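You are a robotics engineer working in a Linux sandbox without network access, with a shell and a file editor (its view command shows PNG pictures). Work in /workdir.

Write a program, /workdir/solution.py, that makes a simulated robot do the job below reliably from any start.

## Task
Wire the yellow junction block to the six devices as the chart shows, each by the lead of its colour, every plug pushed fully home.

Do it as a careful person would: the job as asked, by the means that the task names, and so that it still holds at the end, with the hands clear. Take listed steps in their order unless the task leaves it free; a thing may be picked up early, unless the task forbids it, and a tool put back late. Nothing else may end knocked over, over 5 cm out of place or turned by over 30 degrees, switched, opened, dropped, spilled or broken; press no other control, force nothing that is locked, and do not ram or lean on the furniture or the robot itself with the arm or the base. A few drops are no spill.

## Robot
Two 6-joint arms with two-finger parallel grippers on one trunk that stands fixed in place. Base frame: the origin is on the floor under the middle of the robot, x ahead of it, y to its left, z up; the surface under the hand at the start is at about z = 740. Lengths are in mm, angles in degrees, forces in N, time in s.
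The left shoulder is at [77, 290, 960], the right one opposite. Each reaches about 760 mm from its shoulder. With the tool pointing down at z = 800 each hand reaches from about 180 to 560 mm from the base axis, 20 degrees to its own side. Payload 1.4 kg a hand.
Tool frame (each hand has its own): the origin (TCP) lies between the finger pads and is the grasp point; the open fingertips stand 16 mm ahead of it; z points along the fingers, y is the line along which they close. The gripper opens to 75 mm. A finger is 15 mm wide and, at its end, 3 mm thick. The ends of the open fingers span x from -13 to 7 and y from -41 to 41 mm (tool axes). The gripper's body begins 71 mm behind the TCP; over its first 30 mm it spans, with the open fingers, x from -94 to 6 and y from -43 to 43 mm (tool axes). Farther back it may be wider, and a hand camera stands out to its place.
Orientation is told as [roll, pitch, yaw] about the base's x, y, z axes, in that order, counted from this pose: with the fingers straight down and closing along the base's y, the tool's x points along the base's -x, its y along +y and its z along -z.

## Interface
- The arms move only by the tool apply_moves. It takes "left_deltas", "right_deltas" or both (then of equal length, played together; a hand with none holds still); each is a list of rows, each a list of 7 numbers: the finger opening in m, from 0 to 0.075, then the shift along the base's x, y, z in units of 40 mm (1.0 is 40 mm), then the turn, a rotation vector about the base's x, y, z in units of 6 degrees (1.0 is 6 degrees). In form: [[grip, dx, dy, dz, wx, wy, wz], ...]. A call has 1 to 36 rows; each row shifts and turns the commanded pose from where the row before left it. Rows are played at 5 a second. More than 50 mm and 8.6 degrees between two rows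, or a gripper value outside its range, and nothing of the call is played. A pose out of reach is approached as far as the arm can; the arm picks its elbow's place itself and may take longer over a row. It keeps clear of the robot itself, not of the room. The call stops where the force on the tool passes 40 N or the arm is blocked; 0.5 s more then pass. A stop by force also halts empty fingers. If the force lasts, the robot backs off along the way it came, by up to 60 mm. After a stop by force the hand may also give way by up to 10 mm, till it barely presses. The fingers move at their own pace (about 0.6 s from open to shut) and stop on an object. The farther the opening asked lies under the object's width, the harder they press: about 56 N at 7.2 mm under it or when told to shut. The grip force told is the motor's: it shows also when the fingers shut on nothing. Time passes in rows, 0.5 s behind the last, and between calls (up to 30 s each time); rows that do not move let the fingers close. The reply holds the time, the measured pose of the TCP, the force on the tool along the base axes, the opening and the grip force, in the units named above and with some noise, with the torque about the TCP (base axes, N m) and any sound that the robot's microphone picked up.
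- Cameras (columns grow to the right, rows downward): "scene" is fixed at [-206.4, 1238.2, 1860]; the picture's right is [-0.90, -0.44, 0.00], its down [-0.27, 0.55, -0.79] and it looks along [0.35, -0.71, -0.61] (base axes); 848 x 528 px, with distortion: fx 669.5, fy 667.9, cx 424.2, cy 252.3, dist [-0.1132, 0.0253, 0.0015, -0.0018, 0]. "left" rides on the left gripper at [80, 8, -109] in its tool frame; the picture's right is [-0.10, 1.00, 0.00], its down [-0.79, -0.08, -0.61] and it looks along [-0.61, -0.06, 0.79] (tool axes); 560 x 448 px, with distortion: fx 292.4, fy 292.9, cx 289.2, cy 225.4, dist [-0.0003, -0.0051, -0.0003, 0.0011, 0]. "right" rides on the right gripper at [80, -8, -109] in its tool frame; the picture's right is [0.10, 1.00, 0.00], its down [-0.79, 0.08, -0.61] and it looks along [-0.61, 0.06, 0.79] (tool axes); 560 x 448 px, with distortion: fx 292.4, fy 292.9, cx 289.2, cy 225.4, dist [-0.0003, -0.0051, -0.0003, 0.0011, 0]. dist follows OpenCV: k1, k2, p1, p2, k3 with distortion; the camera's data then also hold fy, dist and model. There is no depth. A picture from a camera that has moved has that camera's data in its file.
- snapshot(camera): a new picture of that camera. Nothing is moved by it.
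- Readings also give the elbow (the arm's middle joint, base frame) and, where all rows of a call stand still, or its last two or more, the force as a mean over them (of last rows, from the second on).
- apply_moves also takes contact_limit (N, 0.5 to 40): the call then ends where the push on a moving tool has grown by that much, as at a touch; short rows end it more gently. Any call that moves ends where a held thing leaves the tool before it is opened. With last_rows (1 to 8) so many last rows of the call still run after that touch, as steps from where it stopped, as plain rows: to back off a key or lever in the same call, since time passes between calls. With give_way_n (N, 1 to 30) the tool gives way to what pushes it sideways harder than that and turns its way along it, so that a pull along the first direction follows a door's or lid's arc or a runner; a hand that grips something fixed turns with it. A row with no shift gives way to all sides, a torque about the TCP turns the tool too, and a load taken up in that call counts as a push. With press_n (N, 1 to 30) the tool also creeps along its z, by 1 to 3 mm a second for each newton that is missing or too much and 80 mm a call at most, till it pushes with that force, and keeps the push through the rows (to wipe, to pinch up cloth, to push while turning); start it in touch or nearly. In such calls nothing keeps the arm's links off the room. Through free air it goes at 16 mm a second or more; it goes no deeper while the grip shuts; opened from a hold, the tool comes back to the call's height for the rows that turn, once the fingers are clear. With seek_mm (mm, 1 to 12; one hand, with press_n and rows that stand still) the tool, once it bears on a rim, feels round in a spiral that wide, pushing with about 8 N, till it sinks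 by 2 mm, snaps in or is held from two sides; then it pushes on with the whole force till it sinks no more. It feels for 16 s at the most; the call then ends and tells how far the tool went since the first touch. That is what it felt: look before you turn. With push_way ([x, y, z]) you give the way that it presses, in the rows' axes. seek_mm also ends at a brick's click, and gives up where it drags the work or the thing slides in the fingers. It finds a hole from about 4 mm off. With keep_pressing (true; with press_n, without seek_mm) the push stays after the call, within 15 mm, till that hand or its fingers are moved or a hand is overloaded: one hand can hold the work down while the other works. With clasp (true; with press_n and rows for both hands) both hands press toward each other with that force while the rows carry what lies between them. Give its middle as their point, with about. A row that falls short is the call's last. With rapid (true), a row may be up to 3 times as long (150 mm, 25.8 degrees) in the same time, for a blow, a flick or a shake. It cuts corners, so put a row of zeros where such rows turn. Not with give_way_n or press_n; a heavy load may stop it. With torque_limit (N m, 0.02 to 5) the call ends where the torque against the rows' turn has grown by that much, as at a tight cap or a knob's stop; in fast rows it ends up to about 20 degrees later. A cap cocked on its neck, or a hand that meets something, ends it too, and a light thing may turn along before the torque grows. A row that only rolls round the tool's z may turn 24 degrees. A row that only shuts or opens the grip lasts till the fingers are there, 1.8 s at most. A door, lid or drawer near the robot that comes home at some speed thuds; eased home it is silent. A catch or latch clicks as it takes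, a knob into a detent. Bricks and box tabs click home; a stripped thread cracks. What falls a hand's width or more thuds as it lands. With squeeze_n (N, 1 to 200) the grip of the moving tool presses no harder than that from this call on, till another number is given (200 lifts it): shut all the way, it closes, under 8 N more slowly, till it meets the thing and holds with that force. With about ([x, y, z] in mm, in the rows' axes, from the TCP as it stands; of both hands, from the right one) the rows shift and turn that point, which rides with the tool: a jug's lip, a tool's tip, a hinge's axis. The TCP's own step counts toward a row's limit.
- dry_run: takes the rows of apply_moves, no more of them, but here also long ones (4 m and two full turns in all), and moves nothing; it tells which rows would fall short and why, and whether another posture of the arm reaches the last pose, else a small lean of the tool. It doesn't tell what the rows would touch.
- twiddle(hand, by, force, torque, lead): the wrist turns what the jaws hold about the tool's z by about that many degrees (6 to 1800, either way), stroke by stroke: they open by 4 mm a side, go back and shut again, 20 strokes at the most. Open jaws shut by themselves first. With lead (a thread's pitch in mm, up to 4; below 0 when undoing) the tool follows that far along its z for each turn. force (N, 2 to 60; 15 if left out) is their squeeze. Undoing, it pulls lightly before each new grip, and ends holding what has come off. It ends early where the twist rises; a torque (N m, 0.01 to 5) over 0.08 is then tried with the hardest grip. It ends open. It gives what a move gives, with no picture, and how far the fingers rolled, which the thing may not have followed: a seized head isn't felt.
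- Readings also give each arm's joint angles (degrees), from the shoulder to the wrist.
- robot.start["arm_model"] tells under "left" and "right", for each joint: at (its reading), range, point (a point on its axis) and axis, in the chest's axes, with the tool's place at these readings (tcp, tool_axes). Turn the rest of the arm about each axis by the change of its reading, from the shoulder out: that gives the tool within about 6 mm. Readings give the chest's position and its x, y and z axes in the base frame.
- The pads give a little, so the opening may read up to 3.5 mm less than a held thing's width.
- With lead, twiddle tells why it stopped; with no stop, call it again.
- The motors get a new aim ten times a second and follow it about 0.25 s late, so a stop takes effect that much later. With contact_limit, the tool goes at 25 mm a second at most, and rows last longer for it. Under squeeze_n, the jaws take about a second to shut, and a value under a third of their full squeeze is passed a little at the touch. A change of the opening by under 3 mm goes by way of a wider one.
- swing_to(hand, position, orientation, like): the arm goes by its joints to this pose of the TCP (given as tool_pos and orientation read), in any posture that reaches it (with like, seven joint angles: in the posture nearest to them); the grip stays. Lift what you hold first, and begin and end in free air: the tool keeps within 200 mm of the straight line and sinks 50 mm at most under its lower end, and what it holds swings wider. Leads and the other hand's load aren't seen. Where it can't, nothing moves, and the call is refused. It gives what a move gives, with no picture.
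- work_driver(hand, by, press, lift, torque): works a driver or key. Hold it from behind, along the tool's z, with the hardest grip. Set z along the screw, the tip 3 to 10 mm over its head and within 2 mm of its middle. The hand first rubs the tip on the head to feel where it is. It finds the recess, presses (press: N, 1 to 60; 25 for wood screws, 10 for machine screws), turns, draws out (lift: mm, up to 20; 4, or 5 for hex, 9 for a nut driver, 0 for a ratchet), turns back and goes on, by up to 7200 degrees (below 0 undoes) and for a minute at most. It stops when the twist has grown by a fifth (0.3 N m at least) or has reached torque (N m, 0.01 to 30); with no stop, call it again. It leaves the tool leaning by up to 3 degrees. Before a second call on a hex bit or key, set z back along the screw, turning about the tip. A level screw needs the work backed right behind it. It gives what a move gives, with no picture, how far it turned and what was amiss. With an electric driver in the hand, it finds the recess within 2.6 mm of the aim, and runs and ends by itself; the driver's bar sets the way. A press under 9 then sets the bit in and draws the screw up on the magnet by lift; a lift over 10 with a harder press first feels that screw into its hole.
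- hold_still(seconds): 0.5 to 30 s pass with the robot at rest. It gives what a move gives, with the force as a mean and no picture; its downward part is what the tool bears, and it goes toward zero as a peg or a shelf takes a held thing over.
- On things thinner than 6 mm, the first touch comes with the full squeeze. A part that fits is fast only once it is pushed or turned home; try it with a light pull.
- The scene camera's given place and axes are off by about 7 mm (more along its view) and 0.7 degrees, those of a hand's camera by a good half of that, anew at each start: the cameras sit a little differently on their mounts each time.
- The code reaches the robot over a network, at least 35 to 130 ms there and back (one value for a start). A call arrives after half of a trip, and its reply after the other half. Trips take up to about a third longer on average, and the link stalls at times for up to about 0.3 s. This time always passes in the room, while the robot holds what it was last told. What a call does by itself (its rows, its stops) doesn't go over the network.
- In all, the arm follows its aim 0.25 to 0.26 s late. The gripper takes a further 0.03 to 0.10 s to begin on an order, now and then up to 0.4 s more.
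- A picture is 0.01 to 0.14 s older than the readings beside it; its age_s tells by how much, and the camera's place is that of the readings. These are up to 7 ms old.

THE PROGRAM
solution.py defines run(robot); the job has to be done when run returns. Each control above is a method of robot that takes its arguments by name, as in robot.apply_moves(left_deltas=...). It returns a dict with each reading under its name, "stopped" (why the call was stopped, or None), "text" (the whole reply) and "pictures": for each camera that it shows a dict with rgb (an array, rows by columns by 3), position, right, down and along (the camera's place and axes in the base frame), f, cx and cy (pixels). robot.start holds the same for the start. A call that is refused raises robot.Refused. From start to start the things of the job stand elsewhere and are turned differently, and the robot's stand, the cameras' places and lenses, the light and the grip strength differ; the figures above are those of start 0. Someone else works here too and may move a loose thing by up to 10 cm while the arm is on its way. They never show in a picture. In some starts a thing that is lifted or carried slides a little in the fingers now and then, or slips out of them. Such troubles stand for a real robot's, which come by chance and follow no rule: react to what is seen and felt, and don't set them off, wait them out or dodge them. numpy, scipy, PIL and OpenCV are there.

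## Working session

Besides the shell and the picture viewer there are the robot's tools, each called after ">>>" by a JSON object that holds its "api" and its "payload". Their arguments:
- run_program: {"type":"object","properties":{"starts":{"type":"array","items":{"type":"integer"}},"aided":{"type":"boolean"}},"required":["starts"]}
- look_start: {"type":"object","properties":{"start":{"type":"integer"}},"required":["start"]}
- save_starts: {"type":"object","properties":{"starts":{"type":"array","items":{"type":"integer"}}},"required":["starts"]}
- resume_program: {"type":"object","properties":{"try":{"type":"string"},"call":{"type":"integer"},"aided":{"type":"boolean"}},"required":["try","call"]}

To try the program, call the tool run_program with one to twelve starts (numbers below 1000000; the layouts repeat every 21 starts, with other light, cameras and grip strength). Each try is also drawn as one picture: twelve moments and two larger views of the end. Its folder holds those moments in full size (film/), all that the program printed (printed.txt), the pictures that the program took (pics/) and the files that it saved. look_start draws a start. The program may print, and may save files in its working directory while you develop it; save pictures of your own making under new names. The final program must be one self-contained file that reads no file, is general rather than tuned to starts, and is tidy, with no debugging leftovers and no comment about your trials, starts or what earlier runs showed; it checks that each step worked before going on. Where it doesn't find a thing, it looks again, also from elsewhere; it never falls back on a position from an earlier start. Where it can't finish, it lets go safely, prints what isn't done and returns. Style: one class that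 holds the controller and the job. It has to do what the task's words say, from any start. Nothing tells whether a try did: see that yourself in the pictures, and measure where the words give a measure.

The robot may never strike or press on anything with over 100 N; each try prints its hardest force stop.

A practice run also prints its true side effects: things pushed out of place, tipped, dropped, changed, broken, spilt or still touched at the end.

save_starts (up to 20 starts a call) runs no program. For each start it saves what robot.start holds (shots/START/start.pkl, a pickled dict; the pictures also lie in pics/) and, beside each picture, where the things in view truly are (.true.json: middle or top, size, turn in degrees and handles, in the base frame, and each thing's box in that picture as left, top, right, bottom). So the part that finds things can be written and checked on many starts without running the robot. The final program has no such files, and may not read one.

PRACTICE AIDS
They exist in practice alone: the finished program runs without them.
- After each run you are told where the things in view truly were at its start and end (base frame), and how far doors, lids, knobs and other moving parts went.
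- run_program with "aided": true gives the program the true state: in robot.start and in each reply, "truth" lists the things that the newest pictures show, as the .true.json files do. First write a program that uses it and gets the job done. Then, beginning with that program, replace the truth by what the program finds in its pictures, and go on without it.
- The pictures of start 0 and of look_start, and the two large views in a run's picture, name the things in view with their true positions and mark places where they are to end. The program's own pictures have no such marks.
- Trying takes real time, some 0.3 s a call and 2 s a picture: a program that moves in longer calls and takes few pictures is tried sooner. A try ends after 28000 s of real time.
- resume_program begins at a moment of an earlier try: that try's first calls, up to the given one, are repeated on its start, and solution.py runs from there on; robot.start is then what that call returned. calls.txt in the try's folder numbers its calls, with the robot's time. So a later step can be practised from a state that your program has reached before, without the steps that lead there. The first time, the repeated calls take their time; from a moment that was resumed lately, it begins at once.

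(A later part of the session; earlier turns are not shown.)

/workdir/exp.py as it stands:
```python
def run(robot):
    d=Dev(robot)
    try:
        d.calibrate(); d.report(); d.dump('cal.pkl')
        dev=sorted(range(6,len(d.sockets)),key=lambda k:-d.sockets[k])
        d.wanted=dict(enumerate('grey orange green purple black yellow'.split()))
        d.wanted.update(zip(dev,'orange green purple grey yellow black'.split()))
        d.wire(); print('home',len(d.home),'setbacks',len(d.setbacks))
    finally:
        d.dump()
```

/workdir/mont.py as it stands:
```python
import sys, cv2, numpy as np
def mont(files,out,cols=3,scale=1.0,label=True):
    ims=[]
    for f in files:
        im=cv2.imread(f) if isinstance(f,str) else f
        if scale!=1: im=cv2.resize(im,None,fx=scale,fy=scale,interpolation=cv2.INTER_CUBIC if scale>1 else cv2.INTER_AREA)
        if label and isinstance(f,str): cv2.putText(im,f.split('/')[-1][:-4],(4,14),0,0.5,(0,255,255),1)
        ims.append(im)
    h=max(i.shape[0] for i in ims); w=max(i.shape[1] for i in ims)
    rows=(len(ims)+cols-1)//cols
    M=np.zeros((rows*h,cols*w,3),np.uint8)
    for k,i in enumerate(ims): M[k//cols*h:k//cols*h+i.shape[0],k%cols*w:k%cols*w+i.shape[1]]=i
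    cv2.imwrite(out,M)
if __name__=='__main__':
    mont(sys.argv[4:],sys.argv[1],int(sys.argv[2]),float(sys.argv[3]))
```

View /workdir/tmp/a.png

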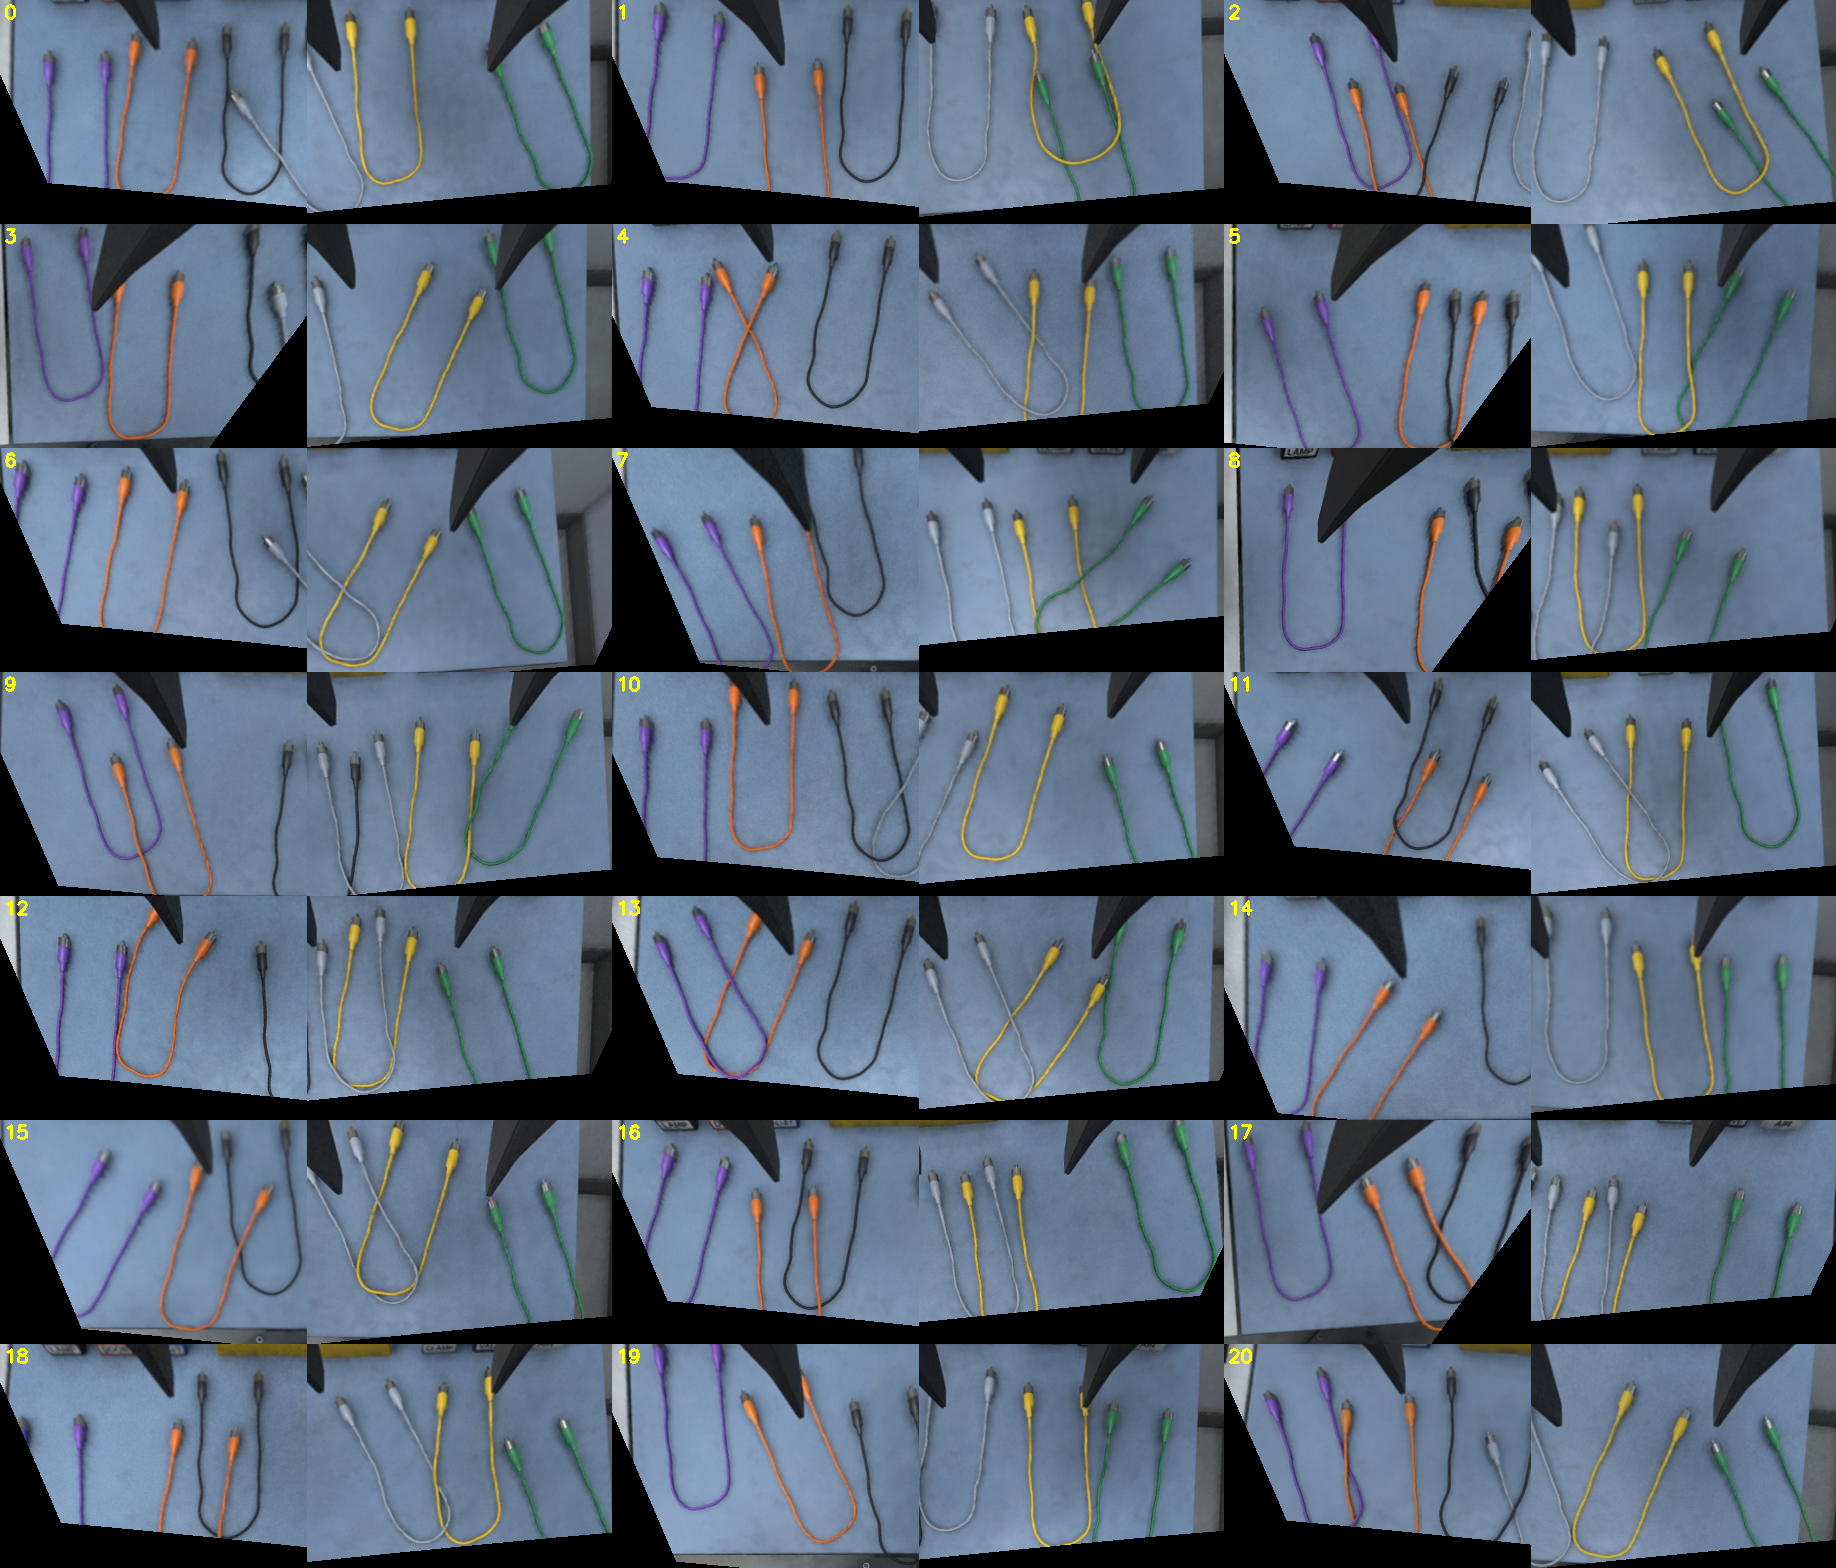

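```bash
cd /workdir && ls && wc -l src/*.py exp.py dv.py && cat src/a_head.py
```

```text
__pycache__
build.sh
devbase.py
dv.py
exp.py
geo.py
kinfit.py
lib.py
mont.py
pics
runs
sfm.py
sfmuse.py
shots
solution.py
src
start0
t1.py
t2.py
t3.py
t4.py
t5.py
t6.py
t7.py
t8.py
tmp
vis.py
  233 src/a_head.py
  200 src/b_plug.py
  246 src/c_ctrl.py
  233 src/d_job.py
   57 src/dev.py
   10 exp.py
   56 dv.py
 1035 total
"""Wires the junction block to the six devices as the chart shows.

Places are in mm in the station frame: its origin is on the bench under the middle
of the block's front face, x points into the sockets, y to the left and z up.
Poses are 4 x 4 matrices.
"""
from itertools import combinations, permutations
from types import SimpleNamespace

import cv2
import numpy as np
from scipy.optimize import least_squares, linear_sum_assignment
from scipy.spatial.transform import Rotation

SIDE = {"left": 1, "right": -1}
JOINTS = [0, 1, 3, 4, 5, 6]        # the readings that stand for real joints
USUAL_POSTURE = np.array([20.0, 25, 105, 30, 95, 20])
BENCH_Z = 740.0                    # in the base frame, refined by the cameras
SOCKET_Z = 38.0
SOCKET_PITCH = 38.0
OPEN = 75.0
FINGERTIP = np.array([6.5, 0.0, 16.0])   # rear corner of the fingertips, tool frame
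X, Y, Z = np.eye(3)
STILL = np.zeros(3)
LEAN = 25.0                        # of the fingers, so that they clear the boxes
HOLD_AT = -25.0                    # where along a plug the fingertips' rear corner comes down
AJAR = 26.0                        # the opening that goes round one plug
CARRY_Z = 75.0
GIVE = np.array([0.2, 0.2, 0.2, 6.1, 5.6, 5.7])   # degrees that each joint yields per N m


class Trouble(Exception):
    """A step did not work."""


# ---------------------------------------------------------------- geometry

def unit(v):
    return v / np.linalg.norm(v)


def spin(vector):
    """Rotation matrix of a rotation vector in degrees."""
    return cv2.Rodrigues(np.radians(np.asarray(vector, float)))[0]


def turn_of(matrix):
    """Rotation vector, in degrees, of a rotation matrix."""
    return Rotation.from_matrix(matrix).as_rotvec(degrees=True)


def frame(rotation=np.eye(3), place=(0, 0, 0)):
    pose = np.eye(4)
    pose[:3, :3], pose[:3, 3] = rotation, place
    return pose


def inverse(pose):
    return frame(pose[:3, :3].T, -pose[:3, :3].T @ pose[:3, 3])


def carry(pose, points):
    return np.asarray(points, float) @ pose[:3, :3].T + pose[:3, 3]


def shifted(pose, by):
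    return frame(pose[:3, :3], pose[:3, 3] + by)


def tool_pose(place, lean=0.0, yaw=0.0, roll=0.0):
    """Fingers down, leant forward by `lean` and then turned by `yaw` degrees."""
    return frame(spin(yaw * Z) @ spin(-lean * Y) @ spin(roll * X) @ np.diag([-1.0, 1, -1]), place)


def gap(pose, goal):
    """Shift and turn that take `pose` to `goal`."""
    return goal[:3, 3] - pose[:3, 3], turn_of(goal[:3, :3] @ pose[:3, :3].T)


def heading(direction):
    return np.degrees(np.arctan2(direction[1], direction[0]))


def level(yaw):
    return np.array([np.cos(np.radians(yaw)), np.sin(np.radians(yaw)), 0.0])


def forward(model, angles):
    """Tool pose, joint axes and points on them for six joint angles."""
    rotation, place, axes, points = np.eye(3), np.zeros(3), [], []
    for axis, point, angle in zip(model.axes, model.points, angles - model.angles):
        axes.append(rotation @ axis)
        points.append(rotation @ point + place)
        rotation = rotation @ spin(axis * angle)
        place = points[-1] - rotation @ point
    return frame(rotation, place) @ model.tool, np.array(axes), np.array(points)


def backward(model, goal, angles):
    """Joint angles near `angles` that put the tool at `goal`, or None."""
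    for _ in range(25):
        pose, axes, points = forward(model, angles)
        shift, turn = gap(pose, goal)
        if np.abs(shift).max() < 0.01 and np.abs(turn).max() < 0.002:
            return angles
        jacobian = np.vstack([np.radians(np.cross(axes, pose[:3, 3] - points)).T, 4 * axes.T])
        step = np.linalg.solve(jacobian.T @ jacobian + 1e-3 * np.eye(6), jacobian.T @ np.r_[shift, 4 * turn])
        angles = angles + step * min(1.0, 25 / np.abs(step).max())
    return None


def hand_weight(model, angles):
    """Torque of the hand's own weight about each joint, in N m; the joints yield to it."""
    pose, axes, points = forward(model, angles)
    middle = (2 * points[5] + pose[:3, 3]) / 3
    return np.einsum("ij,ij->i", axes, np.cross(middle - points, -Z)) * 0.01


# ---------------------------------------------------------------- pictures

def project(lens, camera, points):
    """Pixels at which a camera at pose `camera` sees `points`."""
    seen = (np.asarray(points, float) - camera[:3, 3]) @ camera[:3, :3]
    depth = np.maximum(seen[..., 2], 1.0)
    x, y = np.clip(seen[..., 0] / depth, -2, 2), np.clip(seen[..., 1] / depth, -2, 2)
    k1, k2, p1, p2 = lens["dist"][:4]
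    r2 = x * x + y * y
    bulge = 1 + k1 * r2 + k2 * r2 * r2
    return np.stack([lens["f"] * (x * bulge + 2 * p1 * x * y + p2 * (r2 + 2 * x * x)) + lens["cx"],
                     lens["fy"] * (y * bulge + p1 * (r2 + 2 * y * y) + 2 * p2 * x * y) + lens["cy"]], -1)


def rays(lens, camera, pixels):
    matrix = np.array([[lens["f"], 0, lens["cx"]], [0, lens["fy"], lens["cy"]], [0, 0, 1]])
    flat = cv2.undistortPoints(np.asarray(pixels, float).reshape(-1, 1, 2), matrix, np.asarray(lens["dist"], float))
    return np.c_[flat.reshape(-1, 2), np.ones(len(flat))] @ camera[:3, :3].T


def on_plane(lens, camera, pixels, normal, offset):
    """Where the rays through `pixels` meet the plane normal . p = offset."""
    ray = rays(lens, camera, pixels)
    return camera[:3, 3] + ray * ((offset - camera[:3, 3] @ normal) / (ray @ normal))[:, None]


def sample(image, pixels):
    """Values of `image` at an array of pixels (rows by columns by 2); NaN outside."""
    pixels = pixels.astype(np.float32)
    return cv2.remap(image.astype(np.float32, copy=False), pixels[..., 0], pixels[..., 1], cv2.INTER_LINEAR,
                     borderMode=cv2.BORDER_CONSTANT, borderValue=(np.nan,) * 3)


def grid(origin, across, down, columns, rows):
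    """Points of a plane: `across` and `down` are the steps from one to the next."""
    return origin + np.arange(rows)[:, None, None] * down + np.arange(columns)[None, :, None] * across


def peaks(score, radius, least):
    """Rows and columns of the local maxima of `score`, best first."""
    top = cv2.dilate(score, np.ones((2 * radius + 1,) * 2, np.uint8))
    found = np.argwhere((score >= top) & (score > least))
    return found[np.argsort(-score[tuple(found.T)])]


def find_rings(patch, scale):
    """Centres (column, row) of the sockets in a head-on picture with `scale` pixels per mm.

    All edges of a socket are circles about one centre, and its middle is dark.
    """
    smooth = cv2.GaussianBlur(np.sqrt(patch), (0, 0), 0.35 * scale)
    gx, gy = (np.nan_to_num(cv2.Sobel(smooth, -1, *order)) for order in ((1, 0), (0, 1)))
    xx, yy, xy = (gx * gx).sum(2), (gy * gy).sum(2), (gx * gy).sum(2)
    damp = 1 / np.sqrt(xx + yy + 1e-3)
    reach = int(10.5 * scale)
    v, u = np.mgrid[-reach:reach + 1, -reach:reach + 1].astype(np.float32)
    radius, angle = np.hypot(u, v) / scale, np.arctan2(v, u)
    band = ((radius > 1.5) & (radius < 10)) / np.maximum(radius, 3)
    radial = (cv2.filter2D((xx - yy) * damp, -1, band * np.cos(2 * angle))
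              + cv2.filter2D(2 * xy * damp, -1, band * np.sin(2 * angle)))
    score = radial / (cv2.filter2D((xx + yy) * damp, -1, band) + 0.25 * band.sum())
    rim = (np.abs(radius - 3.2) < 0.8).astype(np.float32)
    for part in (np.maximum(np.cos(angle - way), 0) * rim for way in np.arange(4) * np.pi / 2):
        outward = cv2.filter2D(gx.sum(2), -1, part * np.cos(angle)) + cv2.filter2D(gy.sum(2), -1, part * np.sin(angle))
        score[outward < 0.4 * part.sum()] = 0
    centres = []
    for row, column in peaks(score, reach, 0.5):
        if min(row, column, score.shape[0] - 1 - row, score.shape[1] - 1 - column) < reach:
            continue
        window = np.s_[row - reach:row + reach + 1, column - reach:column + reach + 1]
        a, b, c, centre = xx[window], yy[window], xy[window], np.zeros(2)
        for _ in range(4):
            du, dv = u - centre[0], v - centre[1]
            askew = (b * du * du - 2 * c * du * dv + a * dv * dv) / (a + b + 1e-6)
            weight = (np.hypot(du, dv) < 10 * scale) / (1 + askew / (0.8 * scale) ** 2) ** 2
            normal = np.array([[(weight * b).sum(), -(weight * c).sum()], [-(weight * c).sum(), (weight * a).sum()]])
            centre = np.linalg.solve(normal, [(weight * (b * u - c * v)).sum(), (weight * (a * v - c * u)).sum()])
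        shell = (np.hypot(u - centre[0], v - centre[1]) / scale / 0.75).astype(int)
        inside = shell < 12
        values, shell = np.nan_to_num(smooth[window])[inside], shell[inside]
        means = np.stack([np.bincount(shell, channel) for channel in values.T], 1) / np.bincount(shell).clip(1)[:, None]
        if (values - means[shell]).var(0).sum() < min(0.55 * values.var(0).sum(), values.var(0).sum() - 0.15):
            centres.append(centre + (column, row))
    return np.reshape(centres, (-1, 2))


def find_block_row(points):
    """Indices of the six evenly spaced points (y, z) that are the block's sockets, left to right."""
    best, least = None, 4.0
    for first, last in permutations(range(len(points)), 2):
        span = points[first] - points[last]
        if not (3.5 * SOCKET_PITCH < span[0] < 7 * SOCKET_PITCH and abs(span[1]) < 0.25 * span[0]):
            continue
        distance = np.linalg.norm(points - (points[first] - np.linspace(0, 1, 6)[:, None] * span)[:, None], axis=2)
        if distance.min(1).max() < least:
            best, least = distance.argmin(1), distance.min(1).max()
    return best


def find_fingertip(grey, near):
    """Pixel of the dark fingertip that points up the picture within 25 pixels of `near`."""
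    zoom, half = 4, 30
    corner = np.round(near) - half
    patch = sample(grey, grid(corner, np.array([1, 0]) / zoom, np.array([0, 1]) / zoom, 2 * half * zoom, 80 * zoom))
    edge = (np.percentile(patch[-20 * zoom:], 20) + np.median(patch[:10 * zoom])) / 2
    dark = cv2.morphologyEx((patch < edge).astype(np.uint8), cv2.MORPH_OPEN, np.ones((5, 5), np.uint8))
    labels = cv2.connectedComponents(dark)[1]
    if not labels[-1].any():
        return None
    finger = labels == np.bincount(labels[-1][labels[-1] > 0]).argmax()
    top = finger.any(1).argmax()
    span = np.flatnonzero(finger[min(top + 2 * zoom, len(finger) - 1)])
    if top == 0 or len(span) > 12 * zoom:
        return None
    return corner + np.array([span.mean(), top]) / zoom
```

```bash
cd /workdir && cat src/b_plug.py
```

```text
# ---------------------------------------------------------------- plugs in pictures

# A plug's frame lies in the front face of its collar, x along the pin.
# Its parts: from, to (along x) and radius.
METAL_PARTS = np.array([(0, 8.5, 2.5), (-11.3, 0, 7.2)])
COLOURED_PARTS = np.array([(-30.2, -11.3, 6.9), (-32, -30, 6.0), (-34, -32, 4.8), (-39, -34, 3.9),
                           (-44.5, -39, 3.3), (-58, -44.5, 2.25)])
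PLUG_RADIUS = 7.2
PIN = 9.0
# Each colour against the bench's, as logarithms: red over blue, and magenta over green.
VIVID = {"orange": (1.41, -0.02), "yellow": (1.46, -0.41), "green": (0.04, -0.47), "purple": (0.0, 0.43)}
NEUTRAL = 0.19                     # red over blue of grey, black and metal
COLOURS = [*VIVID, "grey", "black"]
BENCH_CORNERS = np.array([(-330, -425), (-3, 455)])


def tint_of(rgb):
    """Logarithms of red over blue, of magenta over green, and of the brightness."""
    return np.log(rgb + 3) @ np.float32([[1, 0.5, 1 / 3], [0, -1, 1 / 3], [-1, 0.5, 1 / 3]])


def ramp(value, low, high):
    return np.clip((value - low) / (high - low), 0, 1)


def finger_corners(opening, side):
    """Corners of a finger in the tool frame."""
    corners = np.array([(7, 0, 16.5), (-3, 0, 16.5), (7, 3, 16.5), (-3, 3, 16.5),
                        (7, 0, -50), (-62, 0, -50), (7, 24, -50), (-62, 24, -50)])
    return (corners + opening / 2 * Y) * (1, side, 1)


def hand_mask(lens, mount, opening):
    """True where a hand's picture shows the hand itself."""
    mask = np.zeros(lens["rgb"].shape[:2], np.uint8)
    for side in (1, -1):
        outline = cv2.convexHull(project(lens, mount, finger_corners(opening, side)).astype(np.float32))
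        cv2.fillConvexPoly(mask, np.round(outline * 8).astype(np.int32), 1, shift=3)
    mask[int(project(lens, mount, (-62, 0, -50))[1]):] = 1
    return mask > 0


class Sight:
    """A picture of the bench, sorted by how much each pixel shows of each lead's colour."""

    def __init__(self, lens, camera, hidden):
        self.lens, self.camera = lens, camera
        height, width = hidden.shape
        ray = rays(lens, camera, np.mgrid[:height, :width][::-1].reshape(2, -1).T).reshape(height, width, 3)
        self.rays = (ray / np.linalg.norm(ray, axis=2, keepdims=True)).astype(np.float32)
        self.hidden = hidden
        ground = camera[:2, 3] - ray[..., :2] * (camera[2, 3] / np.minimum(ray[..., 2:], -1e-3))
        self.on_bench = ~hidden & ((ground > BENCH_CORNERS[0]) & (ground < BENCH_CORNERS[1])).all(2)
        tint = tint_of(cv2.GaussianBlur(lens["rgb"].astype(np.float32), (0, 0), 0.7))
        self.tint = tint = tint - self.bench_tint(tint)
        tints = np.float32(list(VIVID.values()))
        length = np.linalg.norm(tints, axis=1)
        along = tint[..., :2] @ (tints.T / length)
        self.shares = {name: ramp(along[..., k] / length[k], 0.25, 0.75) * (along.argmax(2) == k)
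                       for k, name in enumerate(VIVID)}
        vivid = np.max(list(self.shares.values()), axis=0)
        self.near_vivid = cv2.dilate(ramp(vivid, 0.1, 0.6), np.ones((5, 5), np.uint8))
        neutral = ramp(tint[..., 0] / NEUTRAL, 0.25, 0.75)
        dark = ramp(-tint[..., 2], 0.15, 0.35)
        black = dark * ramp(tint[..., 0] - 0.15 * tint[..., 2], 0.07, 0.17) * (1 - vivid)
        self.shares.update(grey=neutral * (1 - dark) * (1 - self.near_vivid), black=black)
        self.solid = np.max([vivid, neutral, black], axis=0)

    def bench_tint(self, tint):
        """The bench's own tint at each pixel, soft shadows included."""
        small, weight = tint[::4, ::4], self.on_bench[::4, ::4].astype(np.float32)
        bench = np.median(small[weight > 0] if weight.any() else small.reshape(-1, 3), axis=0)
        for spread, reach in ((0.12, 24), (0.08, 10), (0.07, 4), (0.06, 2.5)):
            alike = weight * np.exp(-(((small - bench) * (1, 1, 0.2)) ** 2).sum(2) / spread ** 2).astype(np.float32)
            bench = ((cv2.GaussianBlur(small * alike[..., None], (0, 0), reach) + 0.01 * bench)
                     / (cv2.GaussianBlur(alike, (0, 0), reach)[..., None] + 0.01))
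        return cv2.resize(bench.astype(np.float32), tint.shape[1::-1])

    def at(self, image, points):
        return sample(image, project(self.lens, self.camera, points))

    def cover(self, ray, plug):
        """How much of each ray the plug's coloured parts and its metal would take up."""
        axis, origin = plug[:3, 0].astype(np.float32), (plug[:3, 3] - self.camera[:3, 3]).astype(np.float32)
        cos = ray @ axis
        sin2 = np.maximum(1 - cos * cos, 1e-3)
        aside2 = (ray @ np.cross(axis, origin)) ** 2 / sin2
        along = (cos * (ray @ origin) - axis @ origin) / sin2
        stretch = sin2 / np.maximum(cos * cos, 0.04)
        blur = 2.5 * np.linalg.norm(origin) / self.lens["f"]
        covers = []
        for parts in (COLOURED_PARTS, METAL_PARTS):
            first, last, radius = parts.T.astype(np.float32)[..., None]
            inside = (radius - np.sqrt(aside2 + (along - np.clip(along, first, last)) ** 2 * stretch)).max(0)
            covers.append(np.clip(0.5 + inside / blur, 0, 1))
        coloured, metal = covers
        return (coloured, metal * (1 - coloured)) if axis @ origin > 0 else (coloured * (1 - metal), metal)

    def window(self, plug, colour, reach):
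        """Rays, colour shares, solidity and weights of the pixels within `reach` of a plug's axis."""
        ends = carry(plug, np.outer((-48, 4), X))
        scale = self.lens["f"] / np.linalg.norm(ends.mean(0) - self.camera[:3, 3])
        mask = np.zeros(self.hidden.shape, np.uint8)
        cv2.line(mask, *project(self.lens, self.camera, ends).round().astype(int).tolist(), 1, int(2 * reach * scale) + 1)
        stride = max(1, int(scale * 0.9 + 0.5))
        where = tuple(stride * k for k in np.nonzero((mask & ~self.hidden)[::stride, ::stride]))
        others = np.max([self.shares[name][where] for name in VIVID if name != colour], axis=0)
        return SimpleNamespace(rays=self.rays[where], own=self.shares[colour][where], solid=self.solid[where],
                               uncovered=1 - others, plain=1 - self.near_vivid[where],
                               like_metal={"grey": 1, "black": 1, "yellow": 0.5}.get(colour, 0))

    def misfit(self, window, plug):
        coloured, metal = self.cover(window.rays, plug)
        return np.r_[(window.own - coloured) * (1 - metal * window.like_metal) * window.uncovered,
                     (window.solid - coloured - metal) * window.plain]

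    def match(self, plug, colour):
        """From 0 to 1: how well the picture shows a plug of that colour at that pose."""
        window = self.window(plug, colour, 11)
        coloured, metal = self.cover(window.rays, plug)
        shown = self.at(~self.hidden, carry(plug, np.outer((-42, -30, -20, -10, 0), X))[None])
        if not (shown > 0.5).all() or metal.sum() < 3:
            return 0.0
        own = window.own * (1 - metal * window.like_metal)
        shape = (own * coloured).sum() / np.sqrt((own * own).sum() * (window.uncovered * coloured ** 2).sum() + 1e-3)
        collar = 1 - ((1 - window.solid) * window.plain * metal).sum() / metal.sum()
        crowd = window.solid[coloured + metal < 0.1].mean()
        return float(shape * min(1.0, 0.25 + collar) * min(1.0, 1.6 - crowd))

    def clutter(self, plug, low=10, high=16):
        """From 0 to 1: how much lies where the fingers would come down beside a plug."""
        strips = [self.at(self.solid, carry(plug, grid(np.array([-32, side * low, -3]), X, side * Y, 24, high - low)))
                  for side in (1, -1)]
        return float(max(np.nan_to_num(strip).mean() for strip in strips))

    def fit(self, pose_of, colour, spread):
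        """The plug's pose among `pose_of(values)` that the picture shows; `spread` is the values' usual size."""
        values = np.zeros(len(spread))
        for _ in range(2):
            window = self.window(pose_of(values), colour, 12)
            values = least_squares(lambda v: np.r_[self.misfit(window, pose_of(v)), v / spread], values,
                                   jac=lambda v: self.slopes(window, pose_of, v, spread), method="lm", ftol=1e-3).x
        return pose_of(values)

    def slopes(self, window, pose_of, values, spread):
        steps = 0.5 * np.eye(len(values))
        return np.r_[np.transpose([self.misfit(window, pose_of(values + step))
                                   - self.misfit(window, pose_of(values - step)) for step in steps]),
                     np.diag(1 / np.array(spread, float))]

    def fit_lying(self, plug, colour):
        middle = carry(plug, -20 * X)
        yaw = heading(plug[:3, 0])
        return self.fit(lambda v: lying(middle + (v[0], v[1], 0), yaw + 2 * v[2]), colour, (10, 10, 10))

    def plugs(self, around, reach, colours):
        """The plugs that lie on the bench within `reach` of `around`, best match first."""
        corner = np.array([min(around[0] + reach, -8), around[1] + reach, PLUG_RADIUS])
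        points = grid(corner, -Y, -X, 2 * reach, int(corner[0] - max(around[0] - reach, BENCH_CORNERS[0, 0])))
        disc = cv2.getStructuringElement(cv2.MORPH_ELLIPSE, (11, 11)).astype(np.float32)
        found = []
        for colour in colours:
            share = np.nan_to_num(self.at(self.shares[colour] * self.on_bench, points))
            score = cv2.GaussianBlur(cv2.filter2D(share, -1, disc / disc.sum()), (0, 0), 2)
            for row, column in peaks(score, 9, 0.6)[:5]:
                middle = points[row, column]
                window = self.window(lying(middle, 0) @ frame(place=2 * X), colour, 30)
                guesses = sorted((lying(middle + shift * level(yaw), yaw) for yaw in range(0, 360, 15) for shift in (-6, 0, 6)),
                                 key=lambda guess: (self.misfit(window, guess) ** 2).sum())
                for guess in guesses[0], next(other for other in guesses if other[:3, 0] @ guesses[0][:3, 0] < -0.7):
                    plug = self.fit_lying(guess, colour)
                    found.append(SimpleNamespace(colour=colour, pose=plug, match=self.match(plug, colour),
                                                 clutter=self.clutter(plug)))
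        return distinct(found)


def lying(middle, yaw):
    """Pose of a plug that lies on the bench with the middle of its coloured body at `middle`."""
    return frame(spin(yaw * Z), np.r_[middle[:2], PLUG_RADIUS] + 20 * level(yaw))


def middle_of(plug):
    return carry(plug, -20 * X)


def distinct(plugs):
    """Of plugs that would lie in one place, keeps the best match."""
    kept = []
    for plug in sorted(plugs, key=lambda plug: -plug.match):
        if plug.match > 0.6 and all(np.linalg.norm(middle_of(plug.pose) - middle_of(other.pose)) > 13 for other in kept):
            kept.append(plug)
    return kept


def held(lean, along=HOLD_AT, height=0.0):
    """Pose in the tool frame of a plug taken with the fingertips `height` above the bench."""
    tool = tool_pose((0, 0, 0), lean)
    return inverse(shifted(tool, (along, 0, height - PLUG_RADIUS) - carry(tool, FINGERTIP)))
```

```bash
cd /workdir && cat src/c_ctrl.py
```

```text
class Wiring:
    """The controller of the two arms, and the job."""

    def __init__(self, robot):
        self.robot = robot
        self.reply = robot.start
        chest = frame(Rotation.from_matrix(np.transpose(self.reply["chest axes"])).as_matrix(),
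                      self.reply["chest position"])
        self.arms = {}
        for hand, told in self.reply["arm_model"].items():
            axes = np.array([unit(np.array(told["axis"][j])) for j in JOINTS]) @ chest[:3, :3].T
            tool = frame(Rotation.from_matrix(np.transpose(told["tool_axes"])).as_matrix(), told["tcp"])
            model = SimpleNamespace(axes=axes, points=carry(chest, told["point"])[JOINTS], tool=chest @ tool,
                                    angles=np.array(told["at"])[JOINTS], limits=np.array(told["range"])[JOINTS])
            self.arms[hand] = SimpleNamespace(model=model, aim=self.reading(hand), grip=OPEN, mount=None,
                                              offsets=np.zeros(12), mount_error=np.zeros(6), fingertips=None)
        self.sag = np.array([0, 0.25, 0, 0.4, 0.4, 0])     # degrees per N m
        self.station = frame(place=(0, 0, BENCH_Z))      # in the base frame
        self.sockets = []                                # y of each; the first six are the block's
        self.wanted = {}                                 # colour that belongs in each socket
        self.home = set()                                # sockets with their plug home
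        self.sights = []                                 # the latest pictures of the whole bench
        self.setbacks = []                               # colour and place of each try that failed
        self.views = []                                  # pictures that the calibration rests on

    # ------------------------------------------------------------ where the hands are

    def reading(self, hand):
        """The tool's pose in the base frame, as the motors tell it."""
        turn = Rotation.from_euler("xyz", self.reply[hand + "_orientation"], degrees=True).as_matrix()
        return frame(turn @ np.diag([-1.0, 1, -1]), self.reply[hand + "_tool_pos"])

    def joints(self, hand, pose):
        """Joint readings, finer than told, for a pose that was just read."""
        told = np.array(self.reply[hand + "_joint angles"])[JOINTS]
        angles = backward(self.arms[hand].model, pose, told)
        return told if angles is None else angles

    def joint_error(self, hand, angles, weight=None):
        """How far the joints truly stand from their readings."""
        arm = self.arms[hand]
        weight = hand_weight(arm.model, angles) if weight is None else weight
        return arm.offsets[:6] + arm.offsets[6:] * (angles - USUAL_POSTURE) / 50 + self.sag * weight

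    def true_pose(self, hand, angles, weight=None):
        angles = angles + self.joint_error(hand, angles, weight)
        return inverse(self.station) @ forward(self.arms[hand].model, angles)[0]

    def tool(self, hand):
        return self.true_pose(hand, self.joints(hand, self.reading(hand)))

    def mount(self, hand):
        """The camera's pose in the tool frame."""
        arm = self.arms[hand]
        return arm.mount @ frame(spin(arm.mount_error[3:]), arm.mount_error[:3])

    def camera(self, view):
        return self.true_pose(view.hand, view.angles, view.weight) @ self.mount(view.hand)

    def posture(self, hand, pose, margin=1.0):
        """Joint readings at which the tool truly is at `pose`, or None if the arm can't get there."""
        arm = self.arms[hand]
        goal = self.station @ pose
        bearing = -SIDE[hand] * heading(goal[:3, 3] - arm.model.points[0])
        twist = bearing + SIDE[hand] * heading(np.cross(goal[:3, 1], Z))
        angles = backward(arm.model, goal, np.r_[bearing, USUAL_POSTURE[1:5], twist])
        if angles is None:
            return None
        angles = angles - self.joint_error(hand, angles - self.joint_error(hand, angles))
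        inside = (angles > arm.model.limits[:, 0] + margin) & (angles < arm.model.limits[:, 1] - margin)
        return angles if inside.all() else None

    # ------------------------------------------------------------ moving

    def play(self, rows, **options):
        """Plays rows of (opening in mm, shift in mm, turn in degrees) for one hand or both."""
        length = max(map(len, rows.values()))
        deltas = {}
        for hand, own in rows.items():
            own = own + [(own[-1][0], np.zeros(3), np.zeros(3))] * (length - len(own))
            deltas[hand] = [[grip / 1000, *map(float, shift / 40), *map(float, turn / 6)] for grip, shift, turn in own]
        for first in range(0, length, 36):
            self.reply = self.robot.apply_moves(
                **{hand + "_deltas": own[first:first + 36] for hand, own in deltas.items()}, **options)
            cut_short = self.reply["stopped"] or ("out of reach" if "out of reach" in self.reply["text"] else None)
            if cut_short:
                break
        for hand, own in rows.items():
            arm = self.arms[hand]
            arm.grip = own[-1][0]
            for _, shift, turn in own:
                arm.aim = frame(spin(turn) @ arm.aim[:3, :3], arm.aim[:3, 3] + shift)
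            if cut_short or "press_n" in options:
                arm.aim = self.reading(hand)
        return cut_short

    def rows_to(self, hand, poses, step, grip=None):
        arm = self.arms[hand]
        rows, last, grip = [], arm.aim, arm.grip if grip is None else grip
        for pose in poses:
            angles = self.posture(hand, pose)
            if angles is None:
                raise Trouble(f"the {hand} hand cannot reach {pose[:3, 3].round()}")
            goal = forward(arm.model, angles)[0]
            shift, turn = gap(last, goal)
            count = int(max(np.linalg.norm(shift) / step, np.linalg.norm(turn) / 6)) + 1
            rows += [(grip, shift / count, turn / count)] * count
            last = goal
        return rows

    def move(self, hand, *poses, step=30, grip=None, rest=0, **options):
        """Takes the tool through `poses`, `step` mm a row, and rests for `rest` rows."""
        rows = self.rows_to(hand, poses, step, grip)
        return self.play({hand: rows + [(rows[-1][0], np.zeros(3), np.zeros(3))] * rest}, **options)

    def set_grip(self, hand, grip, **options):
        return self.play({hand: [(grip, np.zeros(3), np.zeros(3))]}, **options)

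    def look(self, hand):
        picture = self.robot.snapshot(camera=hand)["pictures"][hand]
        axes = np.stack([picture["right"], picture["down"], picture["along"]], 1)
        given = frame(Rotation.from_matrix(axes).as_matrix(), picture["position"])
        arm = self.arms[hand]
        if arm.mount is None:
            arm.mount = inverse(self.reading(hand)) @ given
        angles = self.joints(hand, given @ inverse(arm.mount))
        return SimpleNamespace(hand=hand, lens=picture, rgb=picture["rgb"].astype(np.float32), angles=angles,
                               weight=hand_weight(arm.model, angles), opening=self.reply[hand + "_width"], sockets={})

    # ------------------------------------------------------------ calibration

    def rings_in(self, view, left=520, right=-520, margin=25):
        """Places (y, z) on the front plane at which a picture shows sockets, and their pixels."""
        camera, scale = self.camera(view), 2
        corner = np.array([0, left, SOCKET_Z + margin])
        points = grid(corner, -Y / scale, -Z / scale, int((left - right) * scale), 2 * margin * scale)
        found = corner - find_rings(sample(view.rgb, project(view.lens, camera, points)), scale) @ [Y, Z] / scale
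        return found[:, 1:], project(view.lens, camera, found)

    def socket(self, index):
        return np.array([0, self.sockets[index], SOCKET_Z])

    def fit(self):
        """Fits the station's place, the arms' joint offsets and the cameras' mounts to the views."""
        def pack():
            return np.concatenate([self.station[:3, 3], [heading(self.station[:3, 0])], self.sag]
                                  + [np.r_[arm.offsets, arm.mount_error] for arm in self.arms.values()]
                                  + [self.sockets[6:]])

        def unpack(values):
            self.station, self.sag = frame(spin(values[3] * Z), values[:3]), values[4:10]
            for arm, own in zip(self.arms.values(), values[10:46].reshape(2, 18)):
                arm.offsets, arm.mount_error = own[:12], own[12:]
            self.sockets[6:] = values[46:]

        def misfit(values):
            unpack(values)
            off = [project(view.lens, self.camera(view), [self.socket(k) for k in view.sockets])
                   - list(view.sockets.values()) for view in self.views]
            for hand, arm in self.arms.items():
                if arm.fingertips is not None:
                    lens, points, pixels = arm.fingertips
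                    off.append(3 * (project(lens, self.mount(hand), points) - pixels))
            off = np.concatenate(off).ravel() / 0.6
            return np.r_[off / (1 + (off / 4) ** 2) ** 0.25, (values - usual) / spread]

        start = pack()
        usual = np.r_[start[:2], BENCH_Z, 0, 0, 0.25, 0, 0.4, 0.4, 0, np.zeros(36), start[46:]]
        spread = np.r_[200, 200, 0.3, 10, 0.01, 0.05, 0.05, 0.15, 0.2, 0.01,
                       np.tile([2] * 6 + [0.4] * 6 + [4] * 3 + [0.4] * 3, 2), np.full(len(start) - 46, 50)]
        unpack(least_squares(misfit, start, method="lm", x_scale=np.minimum(spread, 2), ftol=1e-4).x)

    def find_block(self, view):
        """Finds the block's six sockets in a picture, however far off the arm's readings are."""
        hsv = cv2.cvtColor(view.rgb / 255, cv2.COLOR_RGB2HSV)
        yellow = (np.abs(hsv[..., 0] - 50) < 14) & (hsv[..., 1] > 0.5)
        yellow = cv2.morphologyEx(yellow.astype(np.uint8), cv2.MORPH_OPEN, np.ones((7, 7), np.uint8))
        count, _, stats, centres = cv2.connectedComponentsWithStats(yellow)
        if count < 2:
            return False
        if not self.views:
            middle = on_plane(view.lens, self.camera(view), centres[1 + stats[1:, 4].argmax()], Z, 45)[0]
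            self.station = shifted(self.station, (middle - 15 * X) * (1, 1, 0))
            self.sockets = list(SOCKET_PITCH * (2.5 - np.arange(6)))
        places, pixels = self.rings_in(view, 200, -200, 80)
        row = find_block_row(places)
        if row is None:
            return False
        view.sockets = dict(enumerate(pixels[row]))
        self.views.append(view)
        self.fit()
        return True

    def add_view(self, view, discover):
        """Adds the sockets that a picture shows to the calibration; unknown ones are devices'."""
        for reach in (12, 4):
            places, pixels = self.rings_in(view)
            view.sockets = {}
            for (y, z), pixel in zip(places, pixels):
                off = np.hypot(np.array(self.sockets) - y, z - SOCKET_Z)
                if off.min() < reach:
                    view.sockets[int(off.argmin())] = pixel
                elif discover and reach == 4 and abs(z - SOCKET_Z) < 3 and off.min() > 45:
                    view.sockets[len(self.sockets)] = pixel
                    self.sockets.append(y)
            self.views = [other for other in self.views if other is not view]
            if len(view.sockets) < 2:
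                return
            self.views.append(view)
            self.fit()

    def find_fingertips(self, hand):
        """The open fingertips in the hand's own pictures tell where its camera sits."""
        views = [view for view in self.views if view.hand == hand and view.opening > OPEN - 1]
        grey = np.percentile([view.rgb.mean(2) for view in views], 80, axis=0)
        points = FINGERTIP + np.outer([-1, 1], (OPEN / 2 + 1.5) * Y)
        pixels = [find_fingertip(grey, near) for near in project(views[0].lens, self.arms[hand].mount, points)]
        if any(pixel is None for pixel in pixels):
            raise Trouble(f"the {hand} fingertips were not found")
        self.arms[hand].fingertips = views[0].lens, points, np.array(pixels)
        self.fit()

    def park(self, hand):
        self.move(hand, inverse(self.station) @ tool_pose((330, SIDE[hand] * 320, 985), 8), grip=OPEN, rest=2)

    def calibrate(self):
        for hand in SIDE:
            self.park(hand)
        for hand, side in SIDE.items():
            for x, y, z, lean, yaw in ((360, 60, 960, 45, 0), (330, 0, 1000, 35, 0), (350, 150, 1000, 35, 0)):
                self.move(hand, inverse(self.station) @ tool_pose((x, side * y, z), lean, side * yaw), rest=2)
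                view = self.look(hand)
                if self.find_block(view):
                    break
            else:
                raise Trouble("the junction block was not found")
            self.add_view(view, True)
            for x, y, z, lean, yaw in ((-130, -30, 130, 45, -15), (-170, 30, 85, 30, 25), (-80, 130, 85, 42, 0),
                                       (-200, 170, 85, 30, -25), (-90, 290, 90, 42, 0), (-190, 340, 110, 32, -10),
                                       (-170, 220, 200, 30, 0)):
                self.move(hand, tool_pose((x, side * y, z), lean, side * yaw), rest=2)
                self.add_view(self.look(hand), True)
            self.find_fingertips(hand)
            self.park(hand)
```

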